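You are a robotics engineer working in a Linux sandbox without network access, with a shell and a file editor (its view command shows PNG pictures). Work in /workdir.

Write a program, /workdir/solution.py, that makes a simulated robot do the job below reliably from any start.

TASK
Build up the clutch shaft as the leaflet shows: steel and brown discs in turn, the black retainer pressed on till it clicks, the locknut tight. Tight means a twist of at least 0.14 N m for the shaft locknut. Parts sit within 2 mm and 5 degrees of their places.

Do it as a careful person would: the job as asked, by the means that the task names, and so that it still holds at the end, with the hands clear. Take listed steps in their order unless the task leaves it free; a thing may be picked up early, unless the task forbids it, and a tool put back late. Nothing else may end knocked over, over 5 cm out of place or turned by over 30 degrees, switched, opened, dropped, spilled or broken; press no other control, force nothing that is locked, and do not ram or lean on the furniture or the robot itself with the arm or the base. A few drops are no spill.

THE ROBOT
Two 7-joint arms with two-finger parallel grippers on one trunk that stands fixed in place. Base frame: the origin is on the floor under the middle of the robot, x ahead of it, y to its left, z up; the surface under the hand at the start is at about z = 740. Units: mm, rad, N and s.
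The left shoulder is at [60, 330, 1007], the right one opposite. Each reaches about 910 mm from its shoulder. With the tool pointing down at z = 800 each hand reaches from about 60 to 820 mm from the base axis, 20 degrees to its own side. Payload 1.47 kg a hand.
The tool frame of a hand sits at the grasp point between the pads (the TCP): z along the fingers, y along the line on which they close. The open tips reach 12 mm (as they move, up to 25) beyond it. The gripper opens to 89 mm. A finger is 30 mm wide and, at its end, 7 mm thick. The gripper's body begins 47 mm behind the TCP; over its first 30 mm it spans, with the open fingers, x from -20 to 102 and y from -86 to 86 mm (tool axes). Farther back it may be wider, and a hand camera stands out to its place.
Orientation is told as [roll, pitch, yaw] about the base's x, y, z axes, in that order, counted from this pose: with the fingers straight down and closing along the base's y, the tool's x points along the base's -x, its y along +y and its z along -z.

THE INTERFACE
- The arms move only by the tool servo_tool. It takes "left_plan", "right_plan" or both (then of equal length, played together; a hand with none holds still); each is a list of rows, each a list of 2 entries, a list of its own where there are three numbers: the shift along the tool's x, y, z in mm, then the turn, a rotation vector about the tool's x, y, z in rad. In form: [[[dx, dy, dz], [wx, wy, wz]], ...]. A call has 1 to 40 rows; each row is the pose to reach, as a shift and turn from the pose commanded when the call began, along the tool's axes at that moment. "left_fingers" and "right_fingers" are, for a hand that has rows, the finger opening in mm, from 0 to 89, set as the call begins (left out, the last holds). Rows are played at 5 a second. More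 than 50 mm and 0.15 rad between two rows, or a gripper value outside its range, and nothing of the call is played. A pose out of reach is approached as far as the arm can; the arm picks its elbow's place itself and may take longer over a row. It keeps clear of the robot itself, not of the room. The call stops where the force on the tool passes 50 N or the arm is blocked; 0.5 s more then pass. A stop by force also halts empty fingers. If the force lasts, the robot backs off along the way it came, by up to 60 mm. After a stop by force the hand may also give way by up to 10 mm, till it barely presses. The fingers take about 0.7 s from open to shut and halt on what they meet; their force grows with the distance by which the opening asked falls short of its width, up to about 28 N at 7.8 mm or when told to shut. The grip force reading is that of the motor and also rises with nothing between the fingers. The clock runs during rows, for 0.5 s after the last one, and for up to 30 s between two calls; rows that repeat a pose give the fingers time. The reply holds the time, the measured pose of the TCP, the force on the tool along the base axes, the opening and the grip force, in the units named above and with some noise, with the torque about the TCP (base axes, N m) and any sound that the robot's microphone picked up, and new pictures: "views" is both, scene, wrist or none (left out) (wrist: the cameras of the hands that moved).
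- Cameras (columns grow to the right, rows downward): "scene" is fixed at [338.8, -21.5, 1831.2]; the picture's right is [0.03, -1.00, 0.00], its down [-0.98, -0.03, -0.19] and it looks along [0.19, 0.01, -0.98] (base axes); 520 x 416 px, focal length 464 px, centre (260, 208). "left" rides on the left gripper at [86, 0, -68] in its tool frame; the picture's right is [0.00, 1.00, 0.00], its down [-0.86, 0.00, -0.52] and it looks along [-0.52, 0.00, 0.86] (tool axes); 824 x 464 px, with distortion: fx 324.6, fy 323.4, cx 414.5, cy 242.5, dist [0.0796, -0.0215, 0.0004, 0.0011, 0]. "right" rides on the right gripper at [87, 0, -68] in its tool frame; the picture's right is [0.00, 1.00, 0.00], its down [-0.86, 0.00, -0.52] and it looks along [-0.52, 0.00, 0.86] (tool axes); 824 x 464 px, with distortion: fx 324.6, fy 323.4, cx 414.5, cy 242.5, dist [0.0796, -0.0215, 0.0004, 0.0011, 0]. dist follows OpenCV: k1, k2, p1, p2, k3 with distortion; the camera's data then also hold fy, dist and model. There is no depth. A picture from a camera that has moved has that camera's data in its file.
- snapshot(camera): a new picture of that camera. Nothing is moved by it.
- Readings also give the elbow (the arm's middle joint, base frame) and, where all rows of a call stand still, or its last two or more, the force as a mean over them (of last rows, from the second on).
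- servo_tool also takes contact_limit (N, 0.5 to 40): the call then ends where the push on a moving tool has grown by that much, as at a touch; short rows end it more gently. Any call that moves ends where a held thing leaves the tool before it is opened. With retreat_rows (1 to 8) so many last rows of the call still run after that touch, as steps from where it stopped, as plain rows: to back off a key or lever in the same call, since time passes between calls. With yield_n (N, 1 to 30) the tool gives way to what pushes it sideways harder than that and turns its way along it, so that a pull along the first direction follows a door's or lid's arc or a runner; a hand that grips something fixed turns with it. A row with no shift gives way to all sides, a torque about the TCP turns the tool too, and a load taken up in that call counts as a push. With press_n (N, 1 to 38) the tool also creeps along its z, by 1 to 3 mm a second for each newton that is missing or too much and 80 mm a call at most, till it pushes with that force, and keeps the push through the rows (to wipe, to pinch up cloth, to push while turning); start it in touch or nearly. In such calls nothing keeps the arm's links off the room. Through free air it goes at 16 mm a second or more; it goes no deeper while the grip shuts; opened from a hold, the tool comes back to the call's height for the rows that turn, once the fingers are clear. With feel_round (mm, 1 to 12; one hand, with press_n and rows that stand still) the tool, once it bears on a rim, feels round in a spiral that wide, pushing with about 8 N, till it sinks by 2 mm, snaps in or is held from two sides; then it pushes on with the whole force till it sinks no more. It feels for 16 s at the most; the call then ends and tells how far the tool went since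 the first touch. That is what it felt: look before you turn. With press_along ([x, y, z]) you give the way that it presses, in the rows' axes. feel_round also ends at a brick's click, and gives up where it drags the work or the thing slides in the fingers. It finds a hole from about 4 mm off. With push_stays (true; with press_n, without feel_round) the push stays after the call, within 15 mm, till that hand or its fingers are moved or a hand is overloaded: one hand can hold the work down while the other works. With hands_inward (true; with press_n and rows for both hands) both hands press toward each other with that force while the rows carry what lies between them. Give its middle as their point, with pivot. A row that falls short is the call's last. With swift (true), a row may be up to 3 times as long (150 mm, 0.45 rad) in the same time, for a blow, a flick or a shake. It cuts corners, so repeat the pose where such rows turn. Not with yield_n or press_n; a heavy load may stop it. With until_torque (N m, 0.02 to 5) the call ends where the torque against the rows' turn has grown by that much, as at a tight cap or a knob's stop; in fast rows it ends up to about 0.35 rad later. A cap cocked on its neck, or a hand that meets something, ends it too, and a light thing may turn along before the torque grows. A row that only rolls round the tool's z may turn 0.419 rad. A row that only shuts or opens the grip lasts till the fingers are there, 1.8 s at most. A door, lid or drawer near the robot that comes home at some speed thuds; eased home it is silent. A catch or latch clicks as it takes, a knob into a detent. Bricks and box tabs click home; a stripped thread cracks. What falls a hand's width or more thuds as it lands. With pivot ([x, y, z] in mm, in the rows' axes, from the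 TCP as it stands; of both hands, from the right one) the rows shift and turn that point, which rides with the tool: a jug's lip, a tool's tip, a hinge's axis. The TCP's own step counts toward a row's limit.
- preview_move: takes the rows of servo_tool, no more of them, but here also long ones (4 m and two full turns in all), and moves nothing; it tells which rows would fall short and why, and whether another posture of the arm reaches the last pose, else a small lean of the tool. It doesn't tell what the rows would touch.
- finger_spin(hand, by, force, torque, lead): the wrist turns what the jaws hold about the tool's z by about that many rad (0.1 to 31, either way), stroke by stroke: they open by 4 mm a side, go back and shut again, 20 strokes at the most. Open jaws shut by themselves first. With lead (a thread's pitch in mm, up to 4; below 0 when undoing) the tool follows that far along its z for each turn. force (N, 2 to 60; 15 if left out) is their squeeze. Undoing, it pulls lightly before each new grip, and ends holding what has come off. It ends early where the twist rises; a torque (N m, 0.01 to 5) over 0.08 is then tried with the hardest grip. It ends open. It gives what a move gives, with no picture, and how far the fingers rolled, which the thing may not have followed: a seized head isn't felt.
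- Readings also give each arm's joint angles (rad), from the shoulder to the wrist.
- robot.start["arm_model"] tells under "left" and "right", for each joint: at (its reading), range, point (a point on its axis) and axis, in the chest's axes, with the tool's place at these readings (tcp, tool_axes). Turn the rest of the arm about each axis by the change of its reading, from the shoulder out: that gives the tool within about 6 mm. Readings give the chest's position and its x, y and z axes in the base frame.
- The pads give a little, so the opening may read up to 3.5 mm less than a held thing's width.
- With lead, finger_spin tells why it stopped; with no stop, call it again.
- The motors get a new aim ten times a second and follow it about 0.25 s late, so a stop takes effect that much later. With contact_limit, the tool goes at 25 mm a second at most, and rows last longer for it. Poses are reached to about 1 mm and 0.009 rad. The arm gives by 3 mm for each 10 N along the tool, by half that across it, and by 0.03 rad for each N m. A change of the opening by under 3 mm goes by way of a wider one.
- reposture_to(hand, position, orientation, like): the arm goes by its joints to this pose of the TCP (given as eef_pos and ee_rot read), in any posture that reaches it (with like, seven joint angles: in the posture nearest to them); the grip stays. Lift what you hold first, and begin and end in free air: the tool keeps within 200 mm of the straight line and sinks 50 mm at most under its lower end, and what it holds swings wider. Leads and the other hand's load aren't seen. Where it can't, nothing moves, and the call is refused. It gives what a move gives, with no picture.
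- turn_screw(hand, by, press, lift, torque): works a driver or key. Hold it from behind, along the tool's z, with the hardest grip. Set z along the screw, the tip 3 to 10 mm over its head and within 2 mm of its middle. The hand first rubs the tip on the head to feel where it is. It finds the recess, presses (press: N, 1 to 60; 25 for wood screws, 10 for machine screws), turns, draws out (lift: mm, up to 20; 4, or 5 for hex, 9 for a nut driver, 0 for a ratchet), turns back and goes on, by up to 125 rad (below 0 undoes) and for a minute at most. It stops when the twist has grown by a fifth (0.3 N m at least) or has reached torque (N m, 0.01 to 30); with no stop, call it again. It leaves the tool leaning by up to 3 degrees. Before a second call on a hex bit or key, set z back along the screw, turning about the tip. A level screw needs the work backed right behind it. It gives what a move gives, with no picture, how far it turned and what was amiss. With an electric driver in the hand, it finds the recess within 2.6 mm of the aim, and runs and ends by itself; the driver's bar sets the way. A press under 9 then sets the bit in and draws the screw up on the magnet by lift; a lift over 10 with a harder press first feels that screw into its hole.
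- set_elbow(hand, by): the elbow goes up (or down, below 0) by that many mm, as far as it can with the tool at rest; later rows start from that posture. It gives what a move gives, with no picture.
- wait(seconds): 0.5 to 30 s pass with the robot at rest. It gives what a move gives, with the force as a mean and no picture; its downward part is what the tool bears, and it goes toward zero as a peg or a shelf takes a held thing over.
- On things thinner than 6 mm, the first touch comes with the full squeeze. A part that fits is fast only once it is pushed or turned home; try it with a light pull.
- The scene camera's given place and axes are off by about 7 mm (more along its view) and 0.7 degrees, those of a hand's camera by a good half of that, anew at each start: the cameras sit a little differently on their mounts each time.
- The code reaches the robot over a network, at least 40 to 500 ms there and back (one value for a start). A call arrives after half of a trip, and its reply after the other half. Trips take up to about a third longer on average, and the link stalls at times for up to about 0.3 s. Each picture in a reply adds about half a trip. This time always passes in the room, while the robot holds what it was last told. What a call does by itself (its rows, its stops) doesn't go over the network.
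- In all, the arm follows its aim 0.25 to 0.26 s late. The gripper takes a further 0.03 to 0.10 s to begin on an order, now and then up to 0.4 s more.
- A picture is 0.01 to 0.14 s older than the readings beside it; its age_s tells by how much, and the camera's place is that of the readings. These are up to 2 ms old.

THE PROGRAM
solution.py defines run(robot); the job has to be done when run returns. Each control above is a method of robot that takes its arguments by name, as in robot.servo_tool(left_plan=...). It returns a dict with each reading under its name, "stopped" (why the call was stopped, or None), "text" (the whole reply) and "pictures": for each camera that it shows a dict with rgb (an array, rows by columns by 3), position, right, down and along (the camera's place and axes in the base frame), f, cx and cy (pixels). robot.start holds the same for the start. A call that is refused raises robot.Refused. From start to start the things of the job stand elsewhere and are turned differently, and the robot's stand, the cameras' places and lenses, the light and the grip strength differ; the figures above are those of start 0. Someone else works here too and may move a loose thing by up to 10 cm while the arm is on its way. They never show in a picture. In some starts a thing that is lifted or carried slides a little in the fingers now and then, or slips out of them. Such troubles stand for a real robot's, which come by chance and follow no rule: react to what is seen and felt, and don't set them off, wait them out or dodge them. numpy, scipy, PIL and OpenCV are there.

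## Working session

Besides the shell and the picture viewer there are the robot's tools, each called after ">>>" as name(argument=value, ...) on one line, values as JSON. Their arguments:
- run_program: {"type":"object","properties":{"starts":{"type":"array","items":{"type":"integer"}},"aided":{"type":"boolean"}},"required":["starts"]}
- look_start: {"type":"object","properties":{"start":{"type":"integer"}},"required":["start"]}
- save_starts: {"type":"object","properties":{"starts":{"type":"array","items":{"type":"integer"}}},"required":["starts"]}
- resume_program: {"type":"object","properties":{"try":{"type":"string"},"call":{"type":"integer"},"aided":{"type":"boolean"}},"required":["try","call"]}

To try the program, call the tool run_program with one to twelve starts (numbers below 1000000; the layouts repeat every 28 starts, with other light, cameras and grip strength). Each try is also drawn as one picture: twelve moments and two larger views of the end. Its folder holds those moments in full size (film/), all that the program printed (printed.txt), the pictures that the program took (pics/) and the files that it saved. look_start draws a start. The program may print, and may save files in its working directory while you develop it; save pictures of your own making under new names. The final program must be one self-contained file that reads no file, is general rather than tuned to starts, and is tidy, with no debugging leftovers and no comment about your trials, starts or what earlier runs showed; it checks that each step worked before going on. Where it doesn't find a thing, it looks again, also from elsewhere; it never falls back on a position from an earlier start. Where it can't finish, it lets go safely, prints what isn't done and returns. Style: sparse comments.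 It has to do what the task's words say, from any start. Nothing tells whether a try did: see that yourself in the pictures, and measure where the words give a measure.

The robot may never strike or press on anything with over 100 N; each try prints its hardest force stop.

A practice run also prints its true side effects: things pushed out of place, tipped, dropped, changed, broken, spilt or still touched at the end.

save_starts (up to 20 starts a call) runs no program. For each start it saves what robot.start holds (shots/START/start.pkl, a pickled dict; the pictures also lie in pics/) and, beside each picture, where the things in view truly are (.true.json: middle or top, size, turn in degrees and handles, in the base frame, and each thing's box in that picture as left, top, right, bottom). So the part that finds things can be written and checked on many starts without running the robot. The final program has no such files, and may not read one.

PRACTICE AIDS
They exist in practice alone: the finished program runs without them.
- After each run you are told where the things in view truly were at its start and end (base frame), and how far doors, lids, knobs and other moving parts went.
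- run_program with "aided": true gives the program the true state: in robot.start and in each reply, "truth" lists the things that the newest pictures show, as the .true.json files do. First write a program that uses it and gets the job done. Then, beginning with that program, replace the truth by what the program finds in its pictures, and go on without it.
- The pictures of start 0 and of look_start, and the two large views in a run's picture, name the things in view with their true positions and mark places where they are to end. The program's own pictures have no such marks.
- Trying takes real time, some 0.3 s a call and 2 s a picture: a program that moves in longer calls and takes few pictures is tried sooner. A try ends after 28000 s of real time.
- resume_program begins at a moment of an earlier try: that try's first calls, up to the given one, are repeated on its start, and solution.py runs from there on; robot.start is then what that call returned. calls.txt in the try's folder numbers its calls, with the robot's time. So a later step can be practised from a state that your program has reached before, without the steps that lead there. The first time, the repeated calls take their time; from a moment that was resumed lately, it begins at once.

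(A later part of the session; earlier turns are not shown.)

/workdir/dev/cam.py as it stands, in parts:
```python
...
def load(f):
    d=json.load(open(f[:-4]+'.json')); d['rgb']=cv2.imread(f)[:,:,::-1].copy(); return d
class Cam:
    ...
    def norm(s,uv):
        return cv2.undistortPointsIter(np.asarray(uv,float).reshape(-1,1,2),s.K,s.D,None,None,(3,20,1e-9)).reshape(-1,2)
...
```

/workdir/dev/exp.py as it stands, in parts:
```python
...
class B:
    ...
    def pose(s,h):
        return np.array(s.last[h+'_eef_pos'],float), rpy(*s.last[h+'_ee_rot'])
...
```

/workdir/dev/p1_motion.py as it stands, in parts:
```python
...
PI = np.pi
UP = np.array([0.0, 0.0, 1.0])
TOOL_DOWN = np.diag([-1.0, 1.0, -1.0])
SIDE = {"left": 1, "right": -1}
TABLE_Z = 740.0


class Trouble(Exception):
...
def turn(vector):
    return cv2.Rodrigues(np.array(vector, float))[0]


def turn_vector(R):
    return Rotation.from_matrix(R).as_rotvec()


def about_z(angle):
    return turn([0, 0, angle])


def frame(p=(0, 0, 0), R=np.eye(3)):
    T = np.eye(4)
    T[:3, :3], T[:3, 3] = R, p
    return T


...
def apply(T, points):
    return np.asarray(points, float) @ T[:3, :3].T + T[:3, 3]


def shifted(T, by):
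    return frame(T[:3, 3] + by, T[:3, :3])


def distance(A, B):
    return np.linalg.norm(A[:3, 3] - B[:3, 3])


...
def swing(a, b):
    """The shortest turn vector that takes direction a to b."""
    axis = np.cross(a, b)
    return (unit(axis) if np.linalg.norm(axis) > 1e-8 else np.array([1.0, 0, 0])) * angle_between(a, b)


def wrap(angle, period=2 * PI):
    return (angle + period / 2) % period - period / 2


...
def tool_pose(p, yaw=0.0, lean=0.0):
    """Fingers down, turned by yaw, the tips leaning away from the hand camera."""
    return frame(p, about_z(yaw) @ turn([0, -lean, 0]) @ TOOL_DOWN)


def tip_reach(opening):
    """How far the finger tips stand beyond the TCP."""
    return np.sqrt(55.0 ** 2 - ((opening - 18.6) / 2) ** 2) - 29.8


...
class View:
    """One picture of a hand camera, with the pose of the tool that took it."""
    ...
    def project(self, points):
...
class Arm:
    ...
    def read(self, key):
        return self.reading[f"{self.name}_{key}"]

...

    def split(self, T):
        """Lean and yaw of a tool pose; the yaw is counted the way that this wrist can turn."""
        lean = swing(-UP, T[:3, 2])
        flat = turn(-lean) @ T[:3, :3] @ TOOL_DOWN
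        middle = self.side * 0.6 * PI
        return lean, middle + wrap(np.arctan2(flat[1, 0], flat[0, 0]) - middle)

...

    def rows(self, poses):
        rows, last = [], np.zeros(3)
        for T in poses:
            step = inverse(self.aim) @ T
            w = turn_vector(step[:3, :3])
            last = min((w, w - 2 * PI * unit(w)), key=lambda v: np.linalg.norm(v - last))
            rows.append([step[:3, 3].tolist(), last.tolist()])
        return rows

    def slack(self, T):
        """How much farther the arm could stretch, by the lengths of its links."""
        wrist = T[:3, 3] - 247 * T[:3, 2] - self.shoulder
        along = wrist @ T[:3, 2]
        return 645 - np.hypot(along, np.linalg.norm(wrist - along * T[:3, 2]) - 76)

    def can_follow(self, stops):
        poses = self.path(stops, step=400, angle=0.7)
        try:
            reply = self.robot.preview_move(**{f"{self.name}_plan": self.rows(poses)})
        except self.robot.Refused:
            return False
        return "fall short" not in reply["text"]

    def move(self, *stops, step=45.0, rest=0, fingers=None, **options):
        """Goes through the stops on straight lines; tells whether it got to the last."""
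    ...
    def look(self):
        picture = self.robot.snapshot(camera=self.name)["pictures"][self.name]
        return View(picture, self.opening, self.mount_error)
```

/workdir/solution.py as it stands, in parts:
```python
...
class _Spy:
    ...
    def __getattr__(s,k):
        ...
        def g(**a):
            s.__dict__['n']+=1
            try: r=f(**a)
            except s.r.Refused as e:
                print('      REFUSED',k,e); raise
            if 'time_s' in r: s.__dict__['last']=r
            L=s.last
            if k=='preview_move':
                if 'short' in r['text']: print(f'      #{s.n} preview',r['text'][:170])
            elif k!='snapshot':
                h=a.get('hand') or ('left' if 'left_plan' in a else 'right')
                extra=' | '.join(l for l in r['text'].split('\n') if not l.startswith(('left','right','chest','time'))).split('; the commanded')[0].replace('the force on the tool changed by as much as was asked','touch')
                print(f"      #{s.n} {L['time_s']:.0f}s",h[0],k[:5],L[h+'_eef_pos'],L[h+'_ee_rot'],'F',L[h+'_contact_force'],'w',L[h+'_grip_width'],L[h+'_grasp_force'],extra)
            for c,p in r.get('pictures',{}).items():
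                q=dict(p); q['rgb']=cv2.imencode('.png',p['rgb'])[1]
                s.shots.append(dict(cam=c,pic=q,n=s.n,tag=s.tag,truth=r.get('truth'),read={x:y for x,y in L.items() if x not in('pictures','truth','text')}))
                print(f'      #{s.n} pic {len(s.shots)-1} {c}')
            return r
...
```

```bash
cd /workdir; python - <<'EOF'
import pickle,json,glob,numpy as np
for s in range(28):
    st=pickle.load(open(f'shots/{s}/start.pkl','rb'))
    print(s,'L',np.round(st['left_eef_pos']).astype(int),st['left_joint angles'][6],'R',np.round(st['right_eef_pos']).astype(int),st['right_joint angles'][6], st['left_ee_rot'][2],st['right_ee_rot'][2])
S=pickle.load(open('runs/011_start21/shots.pkl','rb'))
T={}
for s in S:
    for t in s['truth']:
        if 'size' in t or t['name'] not in T: T[t['name']]=t
for t in T.values(): print({x:y for x,y in t.items() if x!='box'})
EOF
```

```text
0 L [ 416  202 1024] -2.707 R [ 398 -236 1055] -2.423 0.0 0.0
1 L [ 368  135 1076] -2.416 R [ 324 -632 1107] 2.26 0.0 0.0
2 L [ 355  166 1104] -2.482 R [ 404 -226 1100] -2.435 0.0 0.002
3 L [ 439  221 1010] -2.787 R [ 440 -144 1015] -2.475 0.0 0.0
4 L [ 460   54 1014] -2.532 R [ 375 -272 1069] -2.436 0.0 0.0
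5 L [ 289  658 1035] 2.255 R [ 382  -86 1089] -2.461 0.0 0.0
6 L [ 367  138 1081] -2.417 R [ 336 -620 1106] 2.3 0.0 0.0
7 L [ 419  196 1074] -2.705 R [ 428 -178 1081] -2.438 0.0 0.0
8 L [ 374  114 1107] -2.452 R [ 366 -138 1098] -2.438 0.0 0.0
9 L [ 370  129 1089] -2.419 R [ 434 -161 1047] -2.431 0.0 0.0
10 L [ 370  127 1085] -2.419 R [ 405 -224 1034] -2.409 0.0 0.0
11 L [ 360  154 1097] -2.423 R [ 434 -161 1043] -2.454 0.0 0.0
12 L [ 444  129 1027] -2.615 R [ 443 -334 1017] -2.704 0.0 0.0
13 L [ 398  237 1046] -2.353 R [ 445 -127 1020] -2.616 0.0 0.0
14 L [ 384  565 1065] 2.47 R [ 318 -637 1031] 2.337 0.0 0.0
15 L [ 369  131 1083] -2.417 R [ 444 -675  982] 2.377 0.0 0.0
16 L [ 451  219 1016] -2.573 R [ 587 -292 1013] -2.63 0.0 0.0
17 L [ 409  217 1074] -2.726 R [ 441 -140 1044] -2.478 0.002 0.0
18 L [ 444  131 1006] -2.628 R [ 391 -248 1078] -2.426 0.0 0.002
19 L [ 380   95 1112] -2.459 R [ 371 -276 1112] -2.442 0.0 0.0
20 L [ 451  102 1039] -2.616 R [ 357 -295 1102] -2.403 0.0 0.002
21 L [ 392  246 1068] -2.346 R [ 448 -116 1012] -2.625 0.0 0.0
22 L [ 432  167 1053] -2.67 R [ 423 -189 1053] -2.421 0.0 0.0
23 L [ 424  186 1013] -2.693 R [ 440 -143 1025] -2.477 0.002 0.0
24 L [ 406  222 1104] -2.37 R [ 380  -95 1100] -2.47 0.0 0.0
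25 L [ 442  136 1054] -2.608 R [ 420 -194 1080] -2.435 0.0 0.0
26 L [ 439  146 1046] -2.648 R [ 372 -122 1088] -2.423 0.0 0.0
27 L [ 442  138 1027] -2.641 R [ 331 -625 1008] 2.428 0.0 0.0
{'name': 'clutch piston', 'centre': [600.0, 423.0, 763.0], 'size': [56.0, 56.0, 22.0], 'yaw': 166.0, 'tilt': 0, 'foot_top_z': [752.0, 773.0]}
{'name': 'green return spring', 'centre': [508.0, 330.0, 754.0], 'size': [30.0, 29.0, 14.0], 'yaw': 99.0, 'tilt': 90, 'foot_top_z': [740.0, 769.0]}
{'name': 'splined hub', 'centre': [658.0, 176.0, 766.0], 'size': [41.0, 38.0, 29.0], 'yaw': -27.0, 'tilt': 0, 'foot_top_z': [752.0, 781.0]}
{'name': 'lugged steel disc', 'centre': [760.0, 385.0, 762.0], 'size': [68.0, 68.0, 3.0], 'yaw': -90.0, 'tilt': 0, 'foot_top_z': [761.0, 764.0]}
{'name': 'brown sintered disc', 'centre': [760.0, -225.0, 762.0], 'size': [55.0, 55.0, 3.0], 'yaw': -90.0, 'tilt': 0, 'foot_top_z': [761.0, 764.0]}
{'name': 'thick backing disc', 'centre': [783.0, 285.0, 765.0], 'size': [68.0, 68.0, 8.0], 'yaw': -90.0, 'tilt': 0, 'foot_top_z': [761.0, 769.0]}
{'name': 'brass thrust washer', 'centre': [580.0, -45.0, 762.0], 'size': [28.0, 28.0, 3.0], 'yaw': -90.0, 'tilt': 0, 'foot_top_z': [761.0, 764.0]}
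{'name': 'clutch pinion', 'centre': [656.0, -230.0, 760.0], 'size': [51.0, 51.0, 16.0], 'yaw': -79.0, 'tilt': 0, 'foot_top_z': [752.0, 768.0]}
{'name': 'blue sealed bearing', 'centre': [530.0, -265.0, 757.0], 'size': [32.0, 32.0, 10.0], 'yaw': 171.0, 'tilt': 0, 'foot_top_z': [752.0, 762.0]}
{'name': 'black spring retainer', 'centre': [688.0, 406.0, 756.0], 'size': [30.0, 30.0, 8.0], 'yaw': 179.0, 'tilt': 0, 'foot_top_z': [752.0, 760.0]}
{'name': 'shaft locknut', 'centre': [516.0, -205.0, 754.0], 'size': [29.0, 28.0, 14.0], 'yaw': 36.0, 'tilt': 49, 'foot_top_z': [735.0, 773.0]}
{'name': 'orange cloth', 'centre': [611.0, -448.0, 758.0], 'corners': [[550.0, -389.0, 741.0], [588.0, -523.0, 759.0], [684.0, -481.0, 746.0], [658.0, -356.0, 741.0]], 'top_z': 792.0, 'own_corners': [[595.0, -466.0, 741.0], [550.0, -389.0, 741.0], [630.0, -358.0, 741.0], [650.0, -523.0, 741.0]], 'lies_open': 0.26}
{'name': 'clutch basket', 'centre': [605.0, 80.0, 811.0], 'size': [110.0, 110.0, 118.0], 'yaw': -90.0, 'tilt': 0, 'foot_top_z': [752.0, 870.0]}
{'name': 'clutch kit board', 'centre': [675.0, 80.0, 751.0], 'size': [740.0, 300.0, 22.0], 'yaw': -90.0, 'tilt': 0, 'foot_top_z': [740.0, 762.0]}
{'name': 'clutch leaflet', 'centre': [935.0, 80.0, 873.0], 'size': [420.0, 193.0, 265.0], 'yaw': -90.0, 'tilt': 0, 'foot_top_z': [740.0, 1005.0]}
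{'name': 'checked cloth', 'centre': [724.0, -437.0, 762.0], 'corners': [[645.0, -404.0, 787.0], [702.0, -518.0, 741.0], [811.0, -450.0, 745.0], [703.0, -310.0, 755.0]], 'top_z': 801.0, 'own_corners': [[777.0, -475.0, 742.0], [758.0, -367.0, 748.0], [703.0, -310.0, 755.0], [702.0, -518.0, 741.0]], 'lies_open': 0.29}
{'name': 'red t-shirt', 'centre': [640.0, 781.0, 796.0], 'corners': [[537.0, 843.0, 764.0], [572.0, 686.0, 782.0], [741.0, 699.0, 751.0], [678.0, 903.0, 759.0]], 'top_z': 902.0, 'own_corners': [[701.0, 718.0, 745.0], [694.0, 765.0, 746.0], [643.0, 900.0, 745.0], [736.0, 781.0, 745.0]], 'lies_open': 0.12, 'neck': [634.0, 848.0, 817.0]}
```

```bash
cd /workdir; python - <<'EOF'
import re
s=open('dev/p1_motion.py').read()
old=s[s.index("    def split(self, T):"):s.index("    def rows(self, poses):")]
new='''    def bearing(self, p):
        return np.arctan2(*(np.asarray(p)[:2] - self.shoulder[:2])[::-1])

    def split(self, T, near=PI):
        """Lean, yaw and roll of a tool pose. The roll runs from one end of the last joint (0) to the other (2 pi)."""
        lean = swing(-UP, T[:3, 2])
        flat = turn(-lean) @ T[:3, :3] @ TOOL_DOWN
        bearing = self.bearing(T[:3, 3] - WRIST * T[:3, 2])
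        roll = near + wrap(self.side * (np.arctan2(flat[1, 0], flat[0, 0]) - bearing) - near)
        return lean, bearing + self.side * roll, roll

    def path(self, stops, step=45.0, angle=0.13):
        poses, A, roll = [], self.aim, self.read("joint angles")[6] + PI
        lean_a, yaw_a, roll = self.split(A, roll)
        for B in stops:
            small = np.linalg.norm(turn_vector(A[:3, :3].T @ B[:3, :3])) < 0.2 and distance(A, B) < 100
            lean_b, yaw_b, roll = self.split(B, roll if small else PI)
            swept = np.hypot(np.linalg.norm(lean_b - lean_a), yaw_b - yaw_a)
            count = int(max(1, np.ceil(distance(A, B) / step), np.ceil(swept / angle)))
            for s in np.arange(1, count + 1) / count:
                R = turn(lean_a + s * (lean_b - lean_a)) @ about_z(yaw_a + s * (yaw_b - yaw_a)) @ TOOL_DOWN
                poses.append(frame(A[:3, 3] + s * (B[:3, 3] - A[:3, 3]), R))
            A, lean_a, yaw_a = B, lean_b, yaw_b
        return poses

'''
s=s.replace(old,new).replace("247 * T[:3, 2]","WRIST * T[:3, 2]").replace("TABLE_Z = 740.0\n","TABLE_Z = 740.0\nWRIST = 247.0\n")
open('dev/p1_motion.py','w').write(s)
EOF
cat > dev/t_finger.py <<'EOF'
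import sys,glob,json; sys.path.insert(0,'dev')
from p1_motion import *
from cam import load
def boxes(w):
    t=tip_reach(w); h=w/2
    return [[(x,s*y,z) for x in(-15.5,15.5) for y,z in((h,t),(h+7,t),(h,t-45),(h+20,t-45))] for s in(-1,1)]+[[(x,s*y,z) for x in(-15,15) for y,z in((h+2,t-36),(h+26,t-40),(h+38,t-60),(8,-47),(50,-60))] for s in(-1,1)]
import pickle
fs=sorted(glob.glob('runs/007_start2/pics/*_[lr]*.png'))
print(len(fs))
print(open('runs/007_start2/printed.txt').read()[:1500])
EOF
python dev/t_finger.py
```

```text
15
   6.2 l go [441. 101. 777.] -> [440.9, 100.9, 776.5] [0.002, 0.0, 0.002] F [0.5, 0.2, 0.2] T [-0.02, 0.06, -0.03] w 37.6 0.1 
   7.9 l go [441.  100.9 776.9] -> [441.0, 100.7, 776.8] [0.002, -0.002, 0.002] F [-0.3, -0.2, 0.7] T [0.02, -0.01, 0.01] w 22.4 27.5 
   9.6 l go [441.  100.8 802. ] -> [441.3, 100.5, 802.0] [0.002, -0.002, 0.002] F [-0.5, -0.3, -0.9] T [-0.03, 0.01, 0.01] w 22.4 27.6 
  13.8 l go [555.  -20.1 912. ] -> [555.3, -20.7, 912.0] [0.002, 0.0, 0.002] F [0.4, -0.1, 0.1] T [0.0, -0.01, -0.01] w 22.4 27.8 
  17.6 l go [555. -20. 870.] -> [554.5, -20.4, 869.6] [0.002, 0.0, 0.002] F [-1.4, 0.0, -2.5] T [-0.01, 0.04, 0.01] w 22.4 27.9 
  21.5 l go [555. -20. 824.] -> [555.1, -20.3, 823.9] [0.002, -0.002, 0.002] F [-0.3, 0.4, -0.8] T [0.0, -0.02, -0.02] w 22.4 27.9 
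  23.3 l go [555. -20. 824.] -> [554.8, -19.9, 824.0] [0.002, 0.0, 0.002] F [-1.6, 2.5, 0.5] T [-0.06, 0.06, -0.01] w 29.0 0.6 
     T clutch piston [554.0, -19.0, 793.0] -111.0 0 [782.0, 803.0]
     T clutch basket [554.0, -19.0, 811.0] -90.0 0 [752.0, 870.0]
     W clutch piston [554.0, -19.0, 793.0] -111.0 0 [782.0, 803.0]
     W clutch basket [554.0, -19.0, 811.0] -90.0 0 [752.0, 870.0]
  35.2 l go [597.  281.  782.1] -> [596.9, 281.0, 782.8] [0.003, -0.002, -0.004] F [-1.0, 0.6, 0.3] T [0.02, 0.02, 0.01] w 43.4 0.0 
  36.9 l go [597.  281.  782.2] -> [597.0, 280.9, 782.8] [0.003, -0.002, -0.004] F [0.5, -0.4, 0.3] T [0.01, -0.02, 0.0] w 30.1 27.8 
  38.5 l go [597.  281.  807.2] -> [597.3, 280.8,
```

```bash
cd /workdir; cat > dev/t_finger.py <<'EOF'
import sys,glob,json; sys.path.insert(0,'dev')
from p1_motion import *
from cam import load
def boxes(w):
    t=tip_reach(w); h=w/2
    return [[(x,s*y,z) for x in(-15.5,15.5) for y,z in((h,t),(h+7,t),(h,t-45),(h+18,t-45))] for s in(-1,1)]+[[(x,s*y,z) for x in(-15,15) for y,z in((h+2,t-36),(h+22,t-40),(h+34,t-60),(8,-47),(50,-60))] for s in(-1,1)]
fs=sorted(glob.glob('runs/007_start2/pics/*_[lr]*.png'))
print(fs)
ims=[]
for f,w in zip([fs[i] for i in (2,3,4,5,8,9)],(22.4,89,30.1,89,38,89)):
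    p=load(f); v=View(p,w,np.zeros(6)); im=cv2.convertScaleAbs(p['rgb'][:,:,::-1],alpha=1.6)
    for b in boxes(w):
        cv2.polylines(im,[cv2.convexHull(v.project(apply(v.tool,b)).astype(np.int32))],True,(0,255,0))
    ims.append(im)
cv2.imwrite('dev/m.png',np.vstack([np.hstack(ims[i:i+2]) for i in (0,2,4)]))
EOF
python dev/t_finger.py
```

```text
['runs/007_start2/pics/000_left.png', 'runs/007_start2/pics/000_right.png', 'runs/007_start2/pics/007_left.png', 'runs/007_start2/pics/011_left.png', 'runs/007_start2/pics/012_left.png', 'runs/007_start2/pics/013_left.png', 'runs/007_start2/pics/017_left.png', 'runs/007_start2/pics/026_left.png', 'runs/007_start2/pics/030_left.png', 'runs/007_start2/pics/031_left.png', 'runs/007_start2/pics/035_left.png', 'runs/007_start2/pics/043_left.png', 'runs/007_start2/pics/047_left.png', 'runs/007_start2/pics/048_left.png', 'runs/007_start2/pics/062_left.png']
```

View /workdir/dev/m.png

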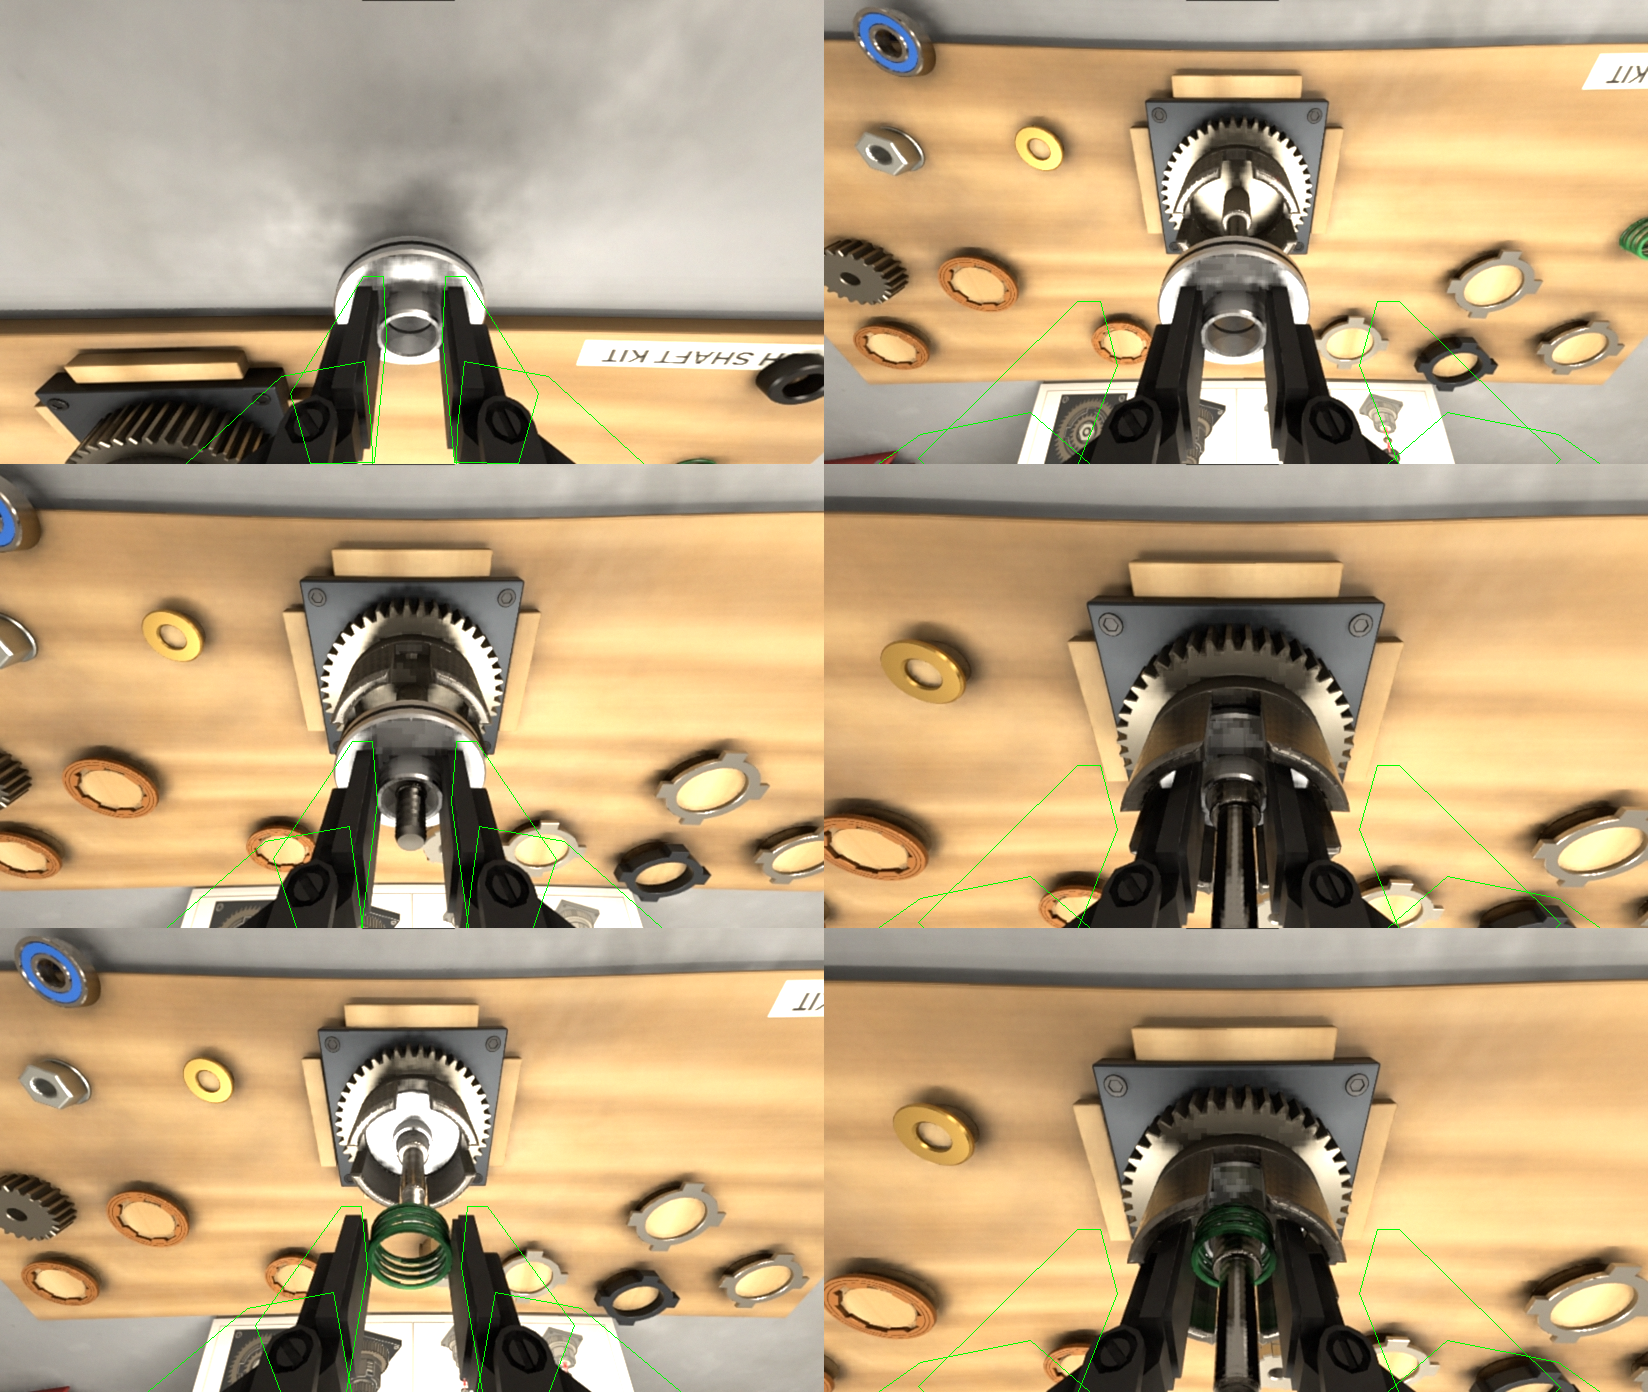

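```bash
cd /workdir; cat > dev/dbg.py <<'EOF'


import pickle as _pk, time as _tm, traceback as _tb
_LOG=open('log.txt','w')
def log(*a): print(*a,file=_LOG,flush=True)
class _Spy:
    def __init__(s,r):
        s.__dict__.update(r=r,shots=[],last=r.start,tag='',n=0)
    def __getattr__(s,k):
        f=getattr(s.r,k)
        if k in('start','Refused'): return f
        def g(**a):
            s.__dict__['n']+=1
            try: r=f(**a)
            except s.r.Refused as e:
                log('      REFUSED',k,e); raise
            if 'time_s' in r: s.__dict__['last']=r
            L=s.last
            if k=='preview_move':
                if 'short' in r['text']: log(f'      #{s.n} preview',r['text'][:170].replace('\n',' '))
            elif k!='snapshot':
                h=a.get('hand') or ('left' if 'left_plan' in a else 'right')
                extra=' | '.join(l for l in r['text'].split('\n') if not l.startswith(('left','right','chest','time'))).split('; the commanded')[0].replace('the force on the tool changed by as much as was asked','touch')
                log(f"      #{s.n} {L['time_s']:.0f}s",h[0],k[:5],L[h+'_eef_pos'],L[h+'_ee_rot'],'F',L[h+'_contact_force'],'w',L[h+'_grip_width'],L[h+'_grasp_force'],'q7',L[h+'_joint angles'][6],extra)
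            for c,p in r.get('pictures',{}).items():
                q=dict(p); q['rgb']=cv2.imencode('.png',p['rgb'])[1]
                s.shots.append(dict(cam=c,pic=q,n=s.n,tag=s.tag,truth=r.get('truth'),read={x:y for x,y in L.items() if x not in('pictures','truth','text')}))
                log(f'      #{s.n} pic {len(s.shots)-1} {c}')
            return r
        return g
    def save(s): _pk.dump(s.shots,open('shots.pkl','wb'))
EOF
cat > dev/collect.py <<'EOF'
SURVEY=[((400,300,1030),0.3,-0.15),((450,100,1020),0.0,0.0),((590,60,1000),1.1,0.0),((660,140,990),0.05,0.0),((720,200,1000),0.3,0.45),((670,380,990),0.5,0.0),((560,230,1010),1.9,0.0),((500,280,1020),3.1,0.0)]
def run(robot):
    robot=_Spy(robot)
    arms={h:Arm(robot,h) for h in SIDE}
    def park(a): a.move(tool_pose([330,a.side*450,1020],a.side*1.0))
    for a in arms.values(): park(a)
    truth={}
    for a in arms.values():
        for p,yaw,lean in SURVEY:
            robot.__dict__['tag']='survey'
            ok=a.move(tool_pose([p[0],p[1]*a.side,p[2]],yaw*a.side,lean),rest=1,fingers=89)
            if not ok: print('SHORT',a.name,p)
            a.look()
            for t in robot.shots[-1]['truth']:
                if 'size' in t: truth[t['name']]=t
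        park(a)
    B=truth['clutch basket']['centre']
    for a in arms.values():
        for k,t in truth.items():
            if not any(w in k for w in ('piston','spring','hub','pinion','bearing','nut','disc','washer','basket')): continue
            c=np.array(t['centre'])
            if (c[1]>B[1])!=(a.side>0) and 'basket' not in k: continue
            near=np.hypot(*(c-B)[:2])<170
            robot.__dict__['tag']=k
            az=a.bearing(c)
            for rho,z in ((1.5,915),(0.5,905),(0.5,850))[:2 if near or 'disc' in k or c[0]>B[0]+200 else 3]:
                opts=[]
                for lean in (0,.25,.5):
                    for back in range(0,200,10):
                        T=frame([c[0]-back*np.cos(az),c[1]-back*np.sin(az),z],about_z(az)@turn([0,-lean,0])@about_z(a.side*rho)@TOOL_DOWN)
                        if a.slack(T)>15 and T[0,3]<B[0]+(250 if rho<1 else 230): opts.append((np.linalg.norm(apply(T,[86,0,-68])-c)+40*lean,lean,T)); break
                T=min(opts,key=lambda o:o[0])[2]
                if not a.move(T,rest=1): print('SHORT',k)
                a.look()
            if z<900: a.move(shifted(T,[-20,0,55]))
        park(a)
    robot.save()
EOF
cat dev/p1_motion.py dev/dbg.py dev/collect.py > solution.py
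```

```text
(no output)
```

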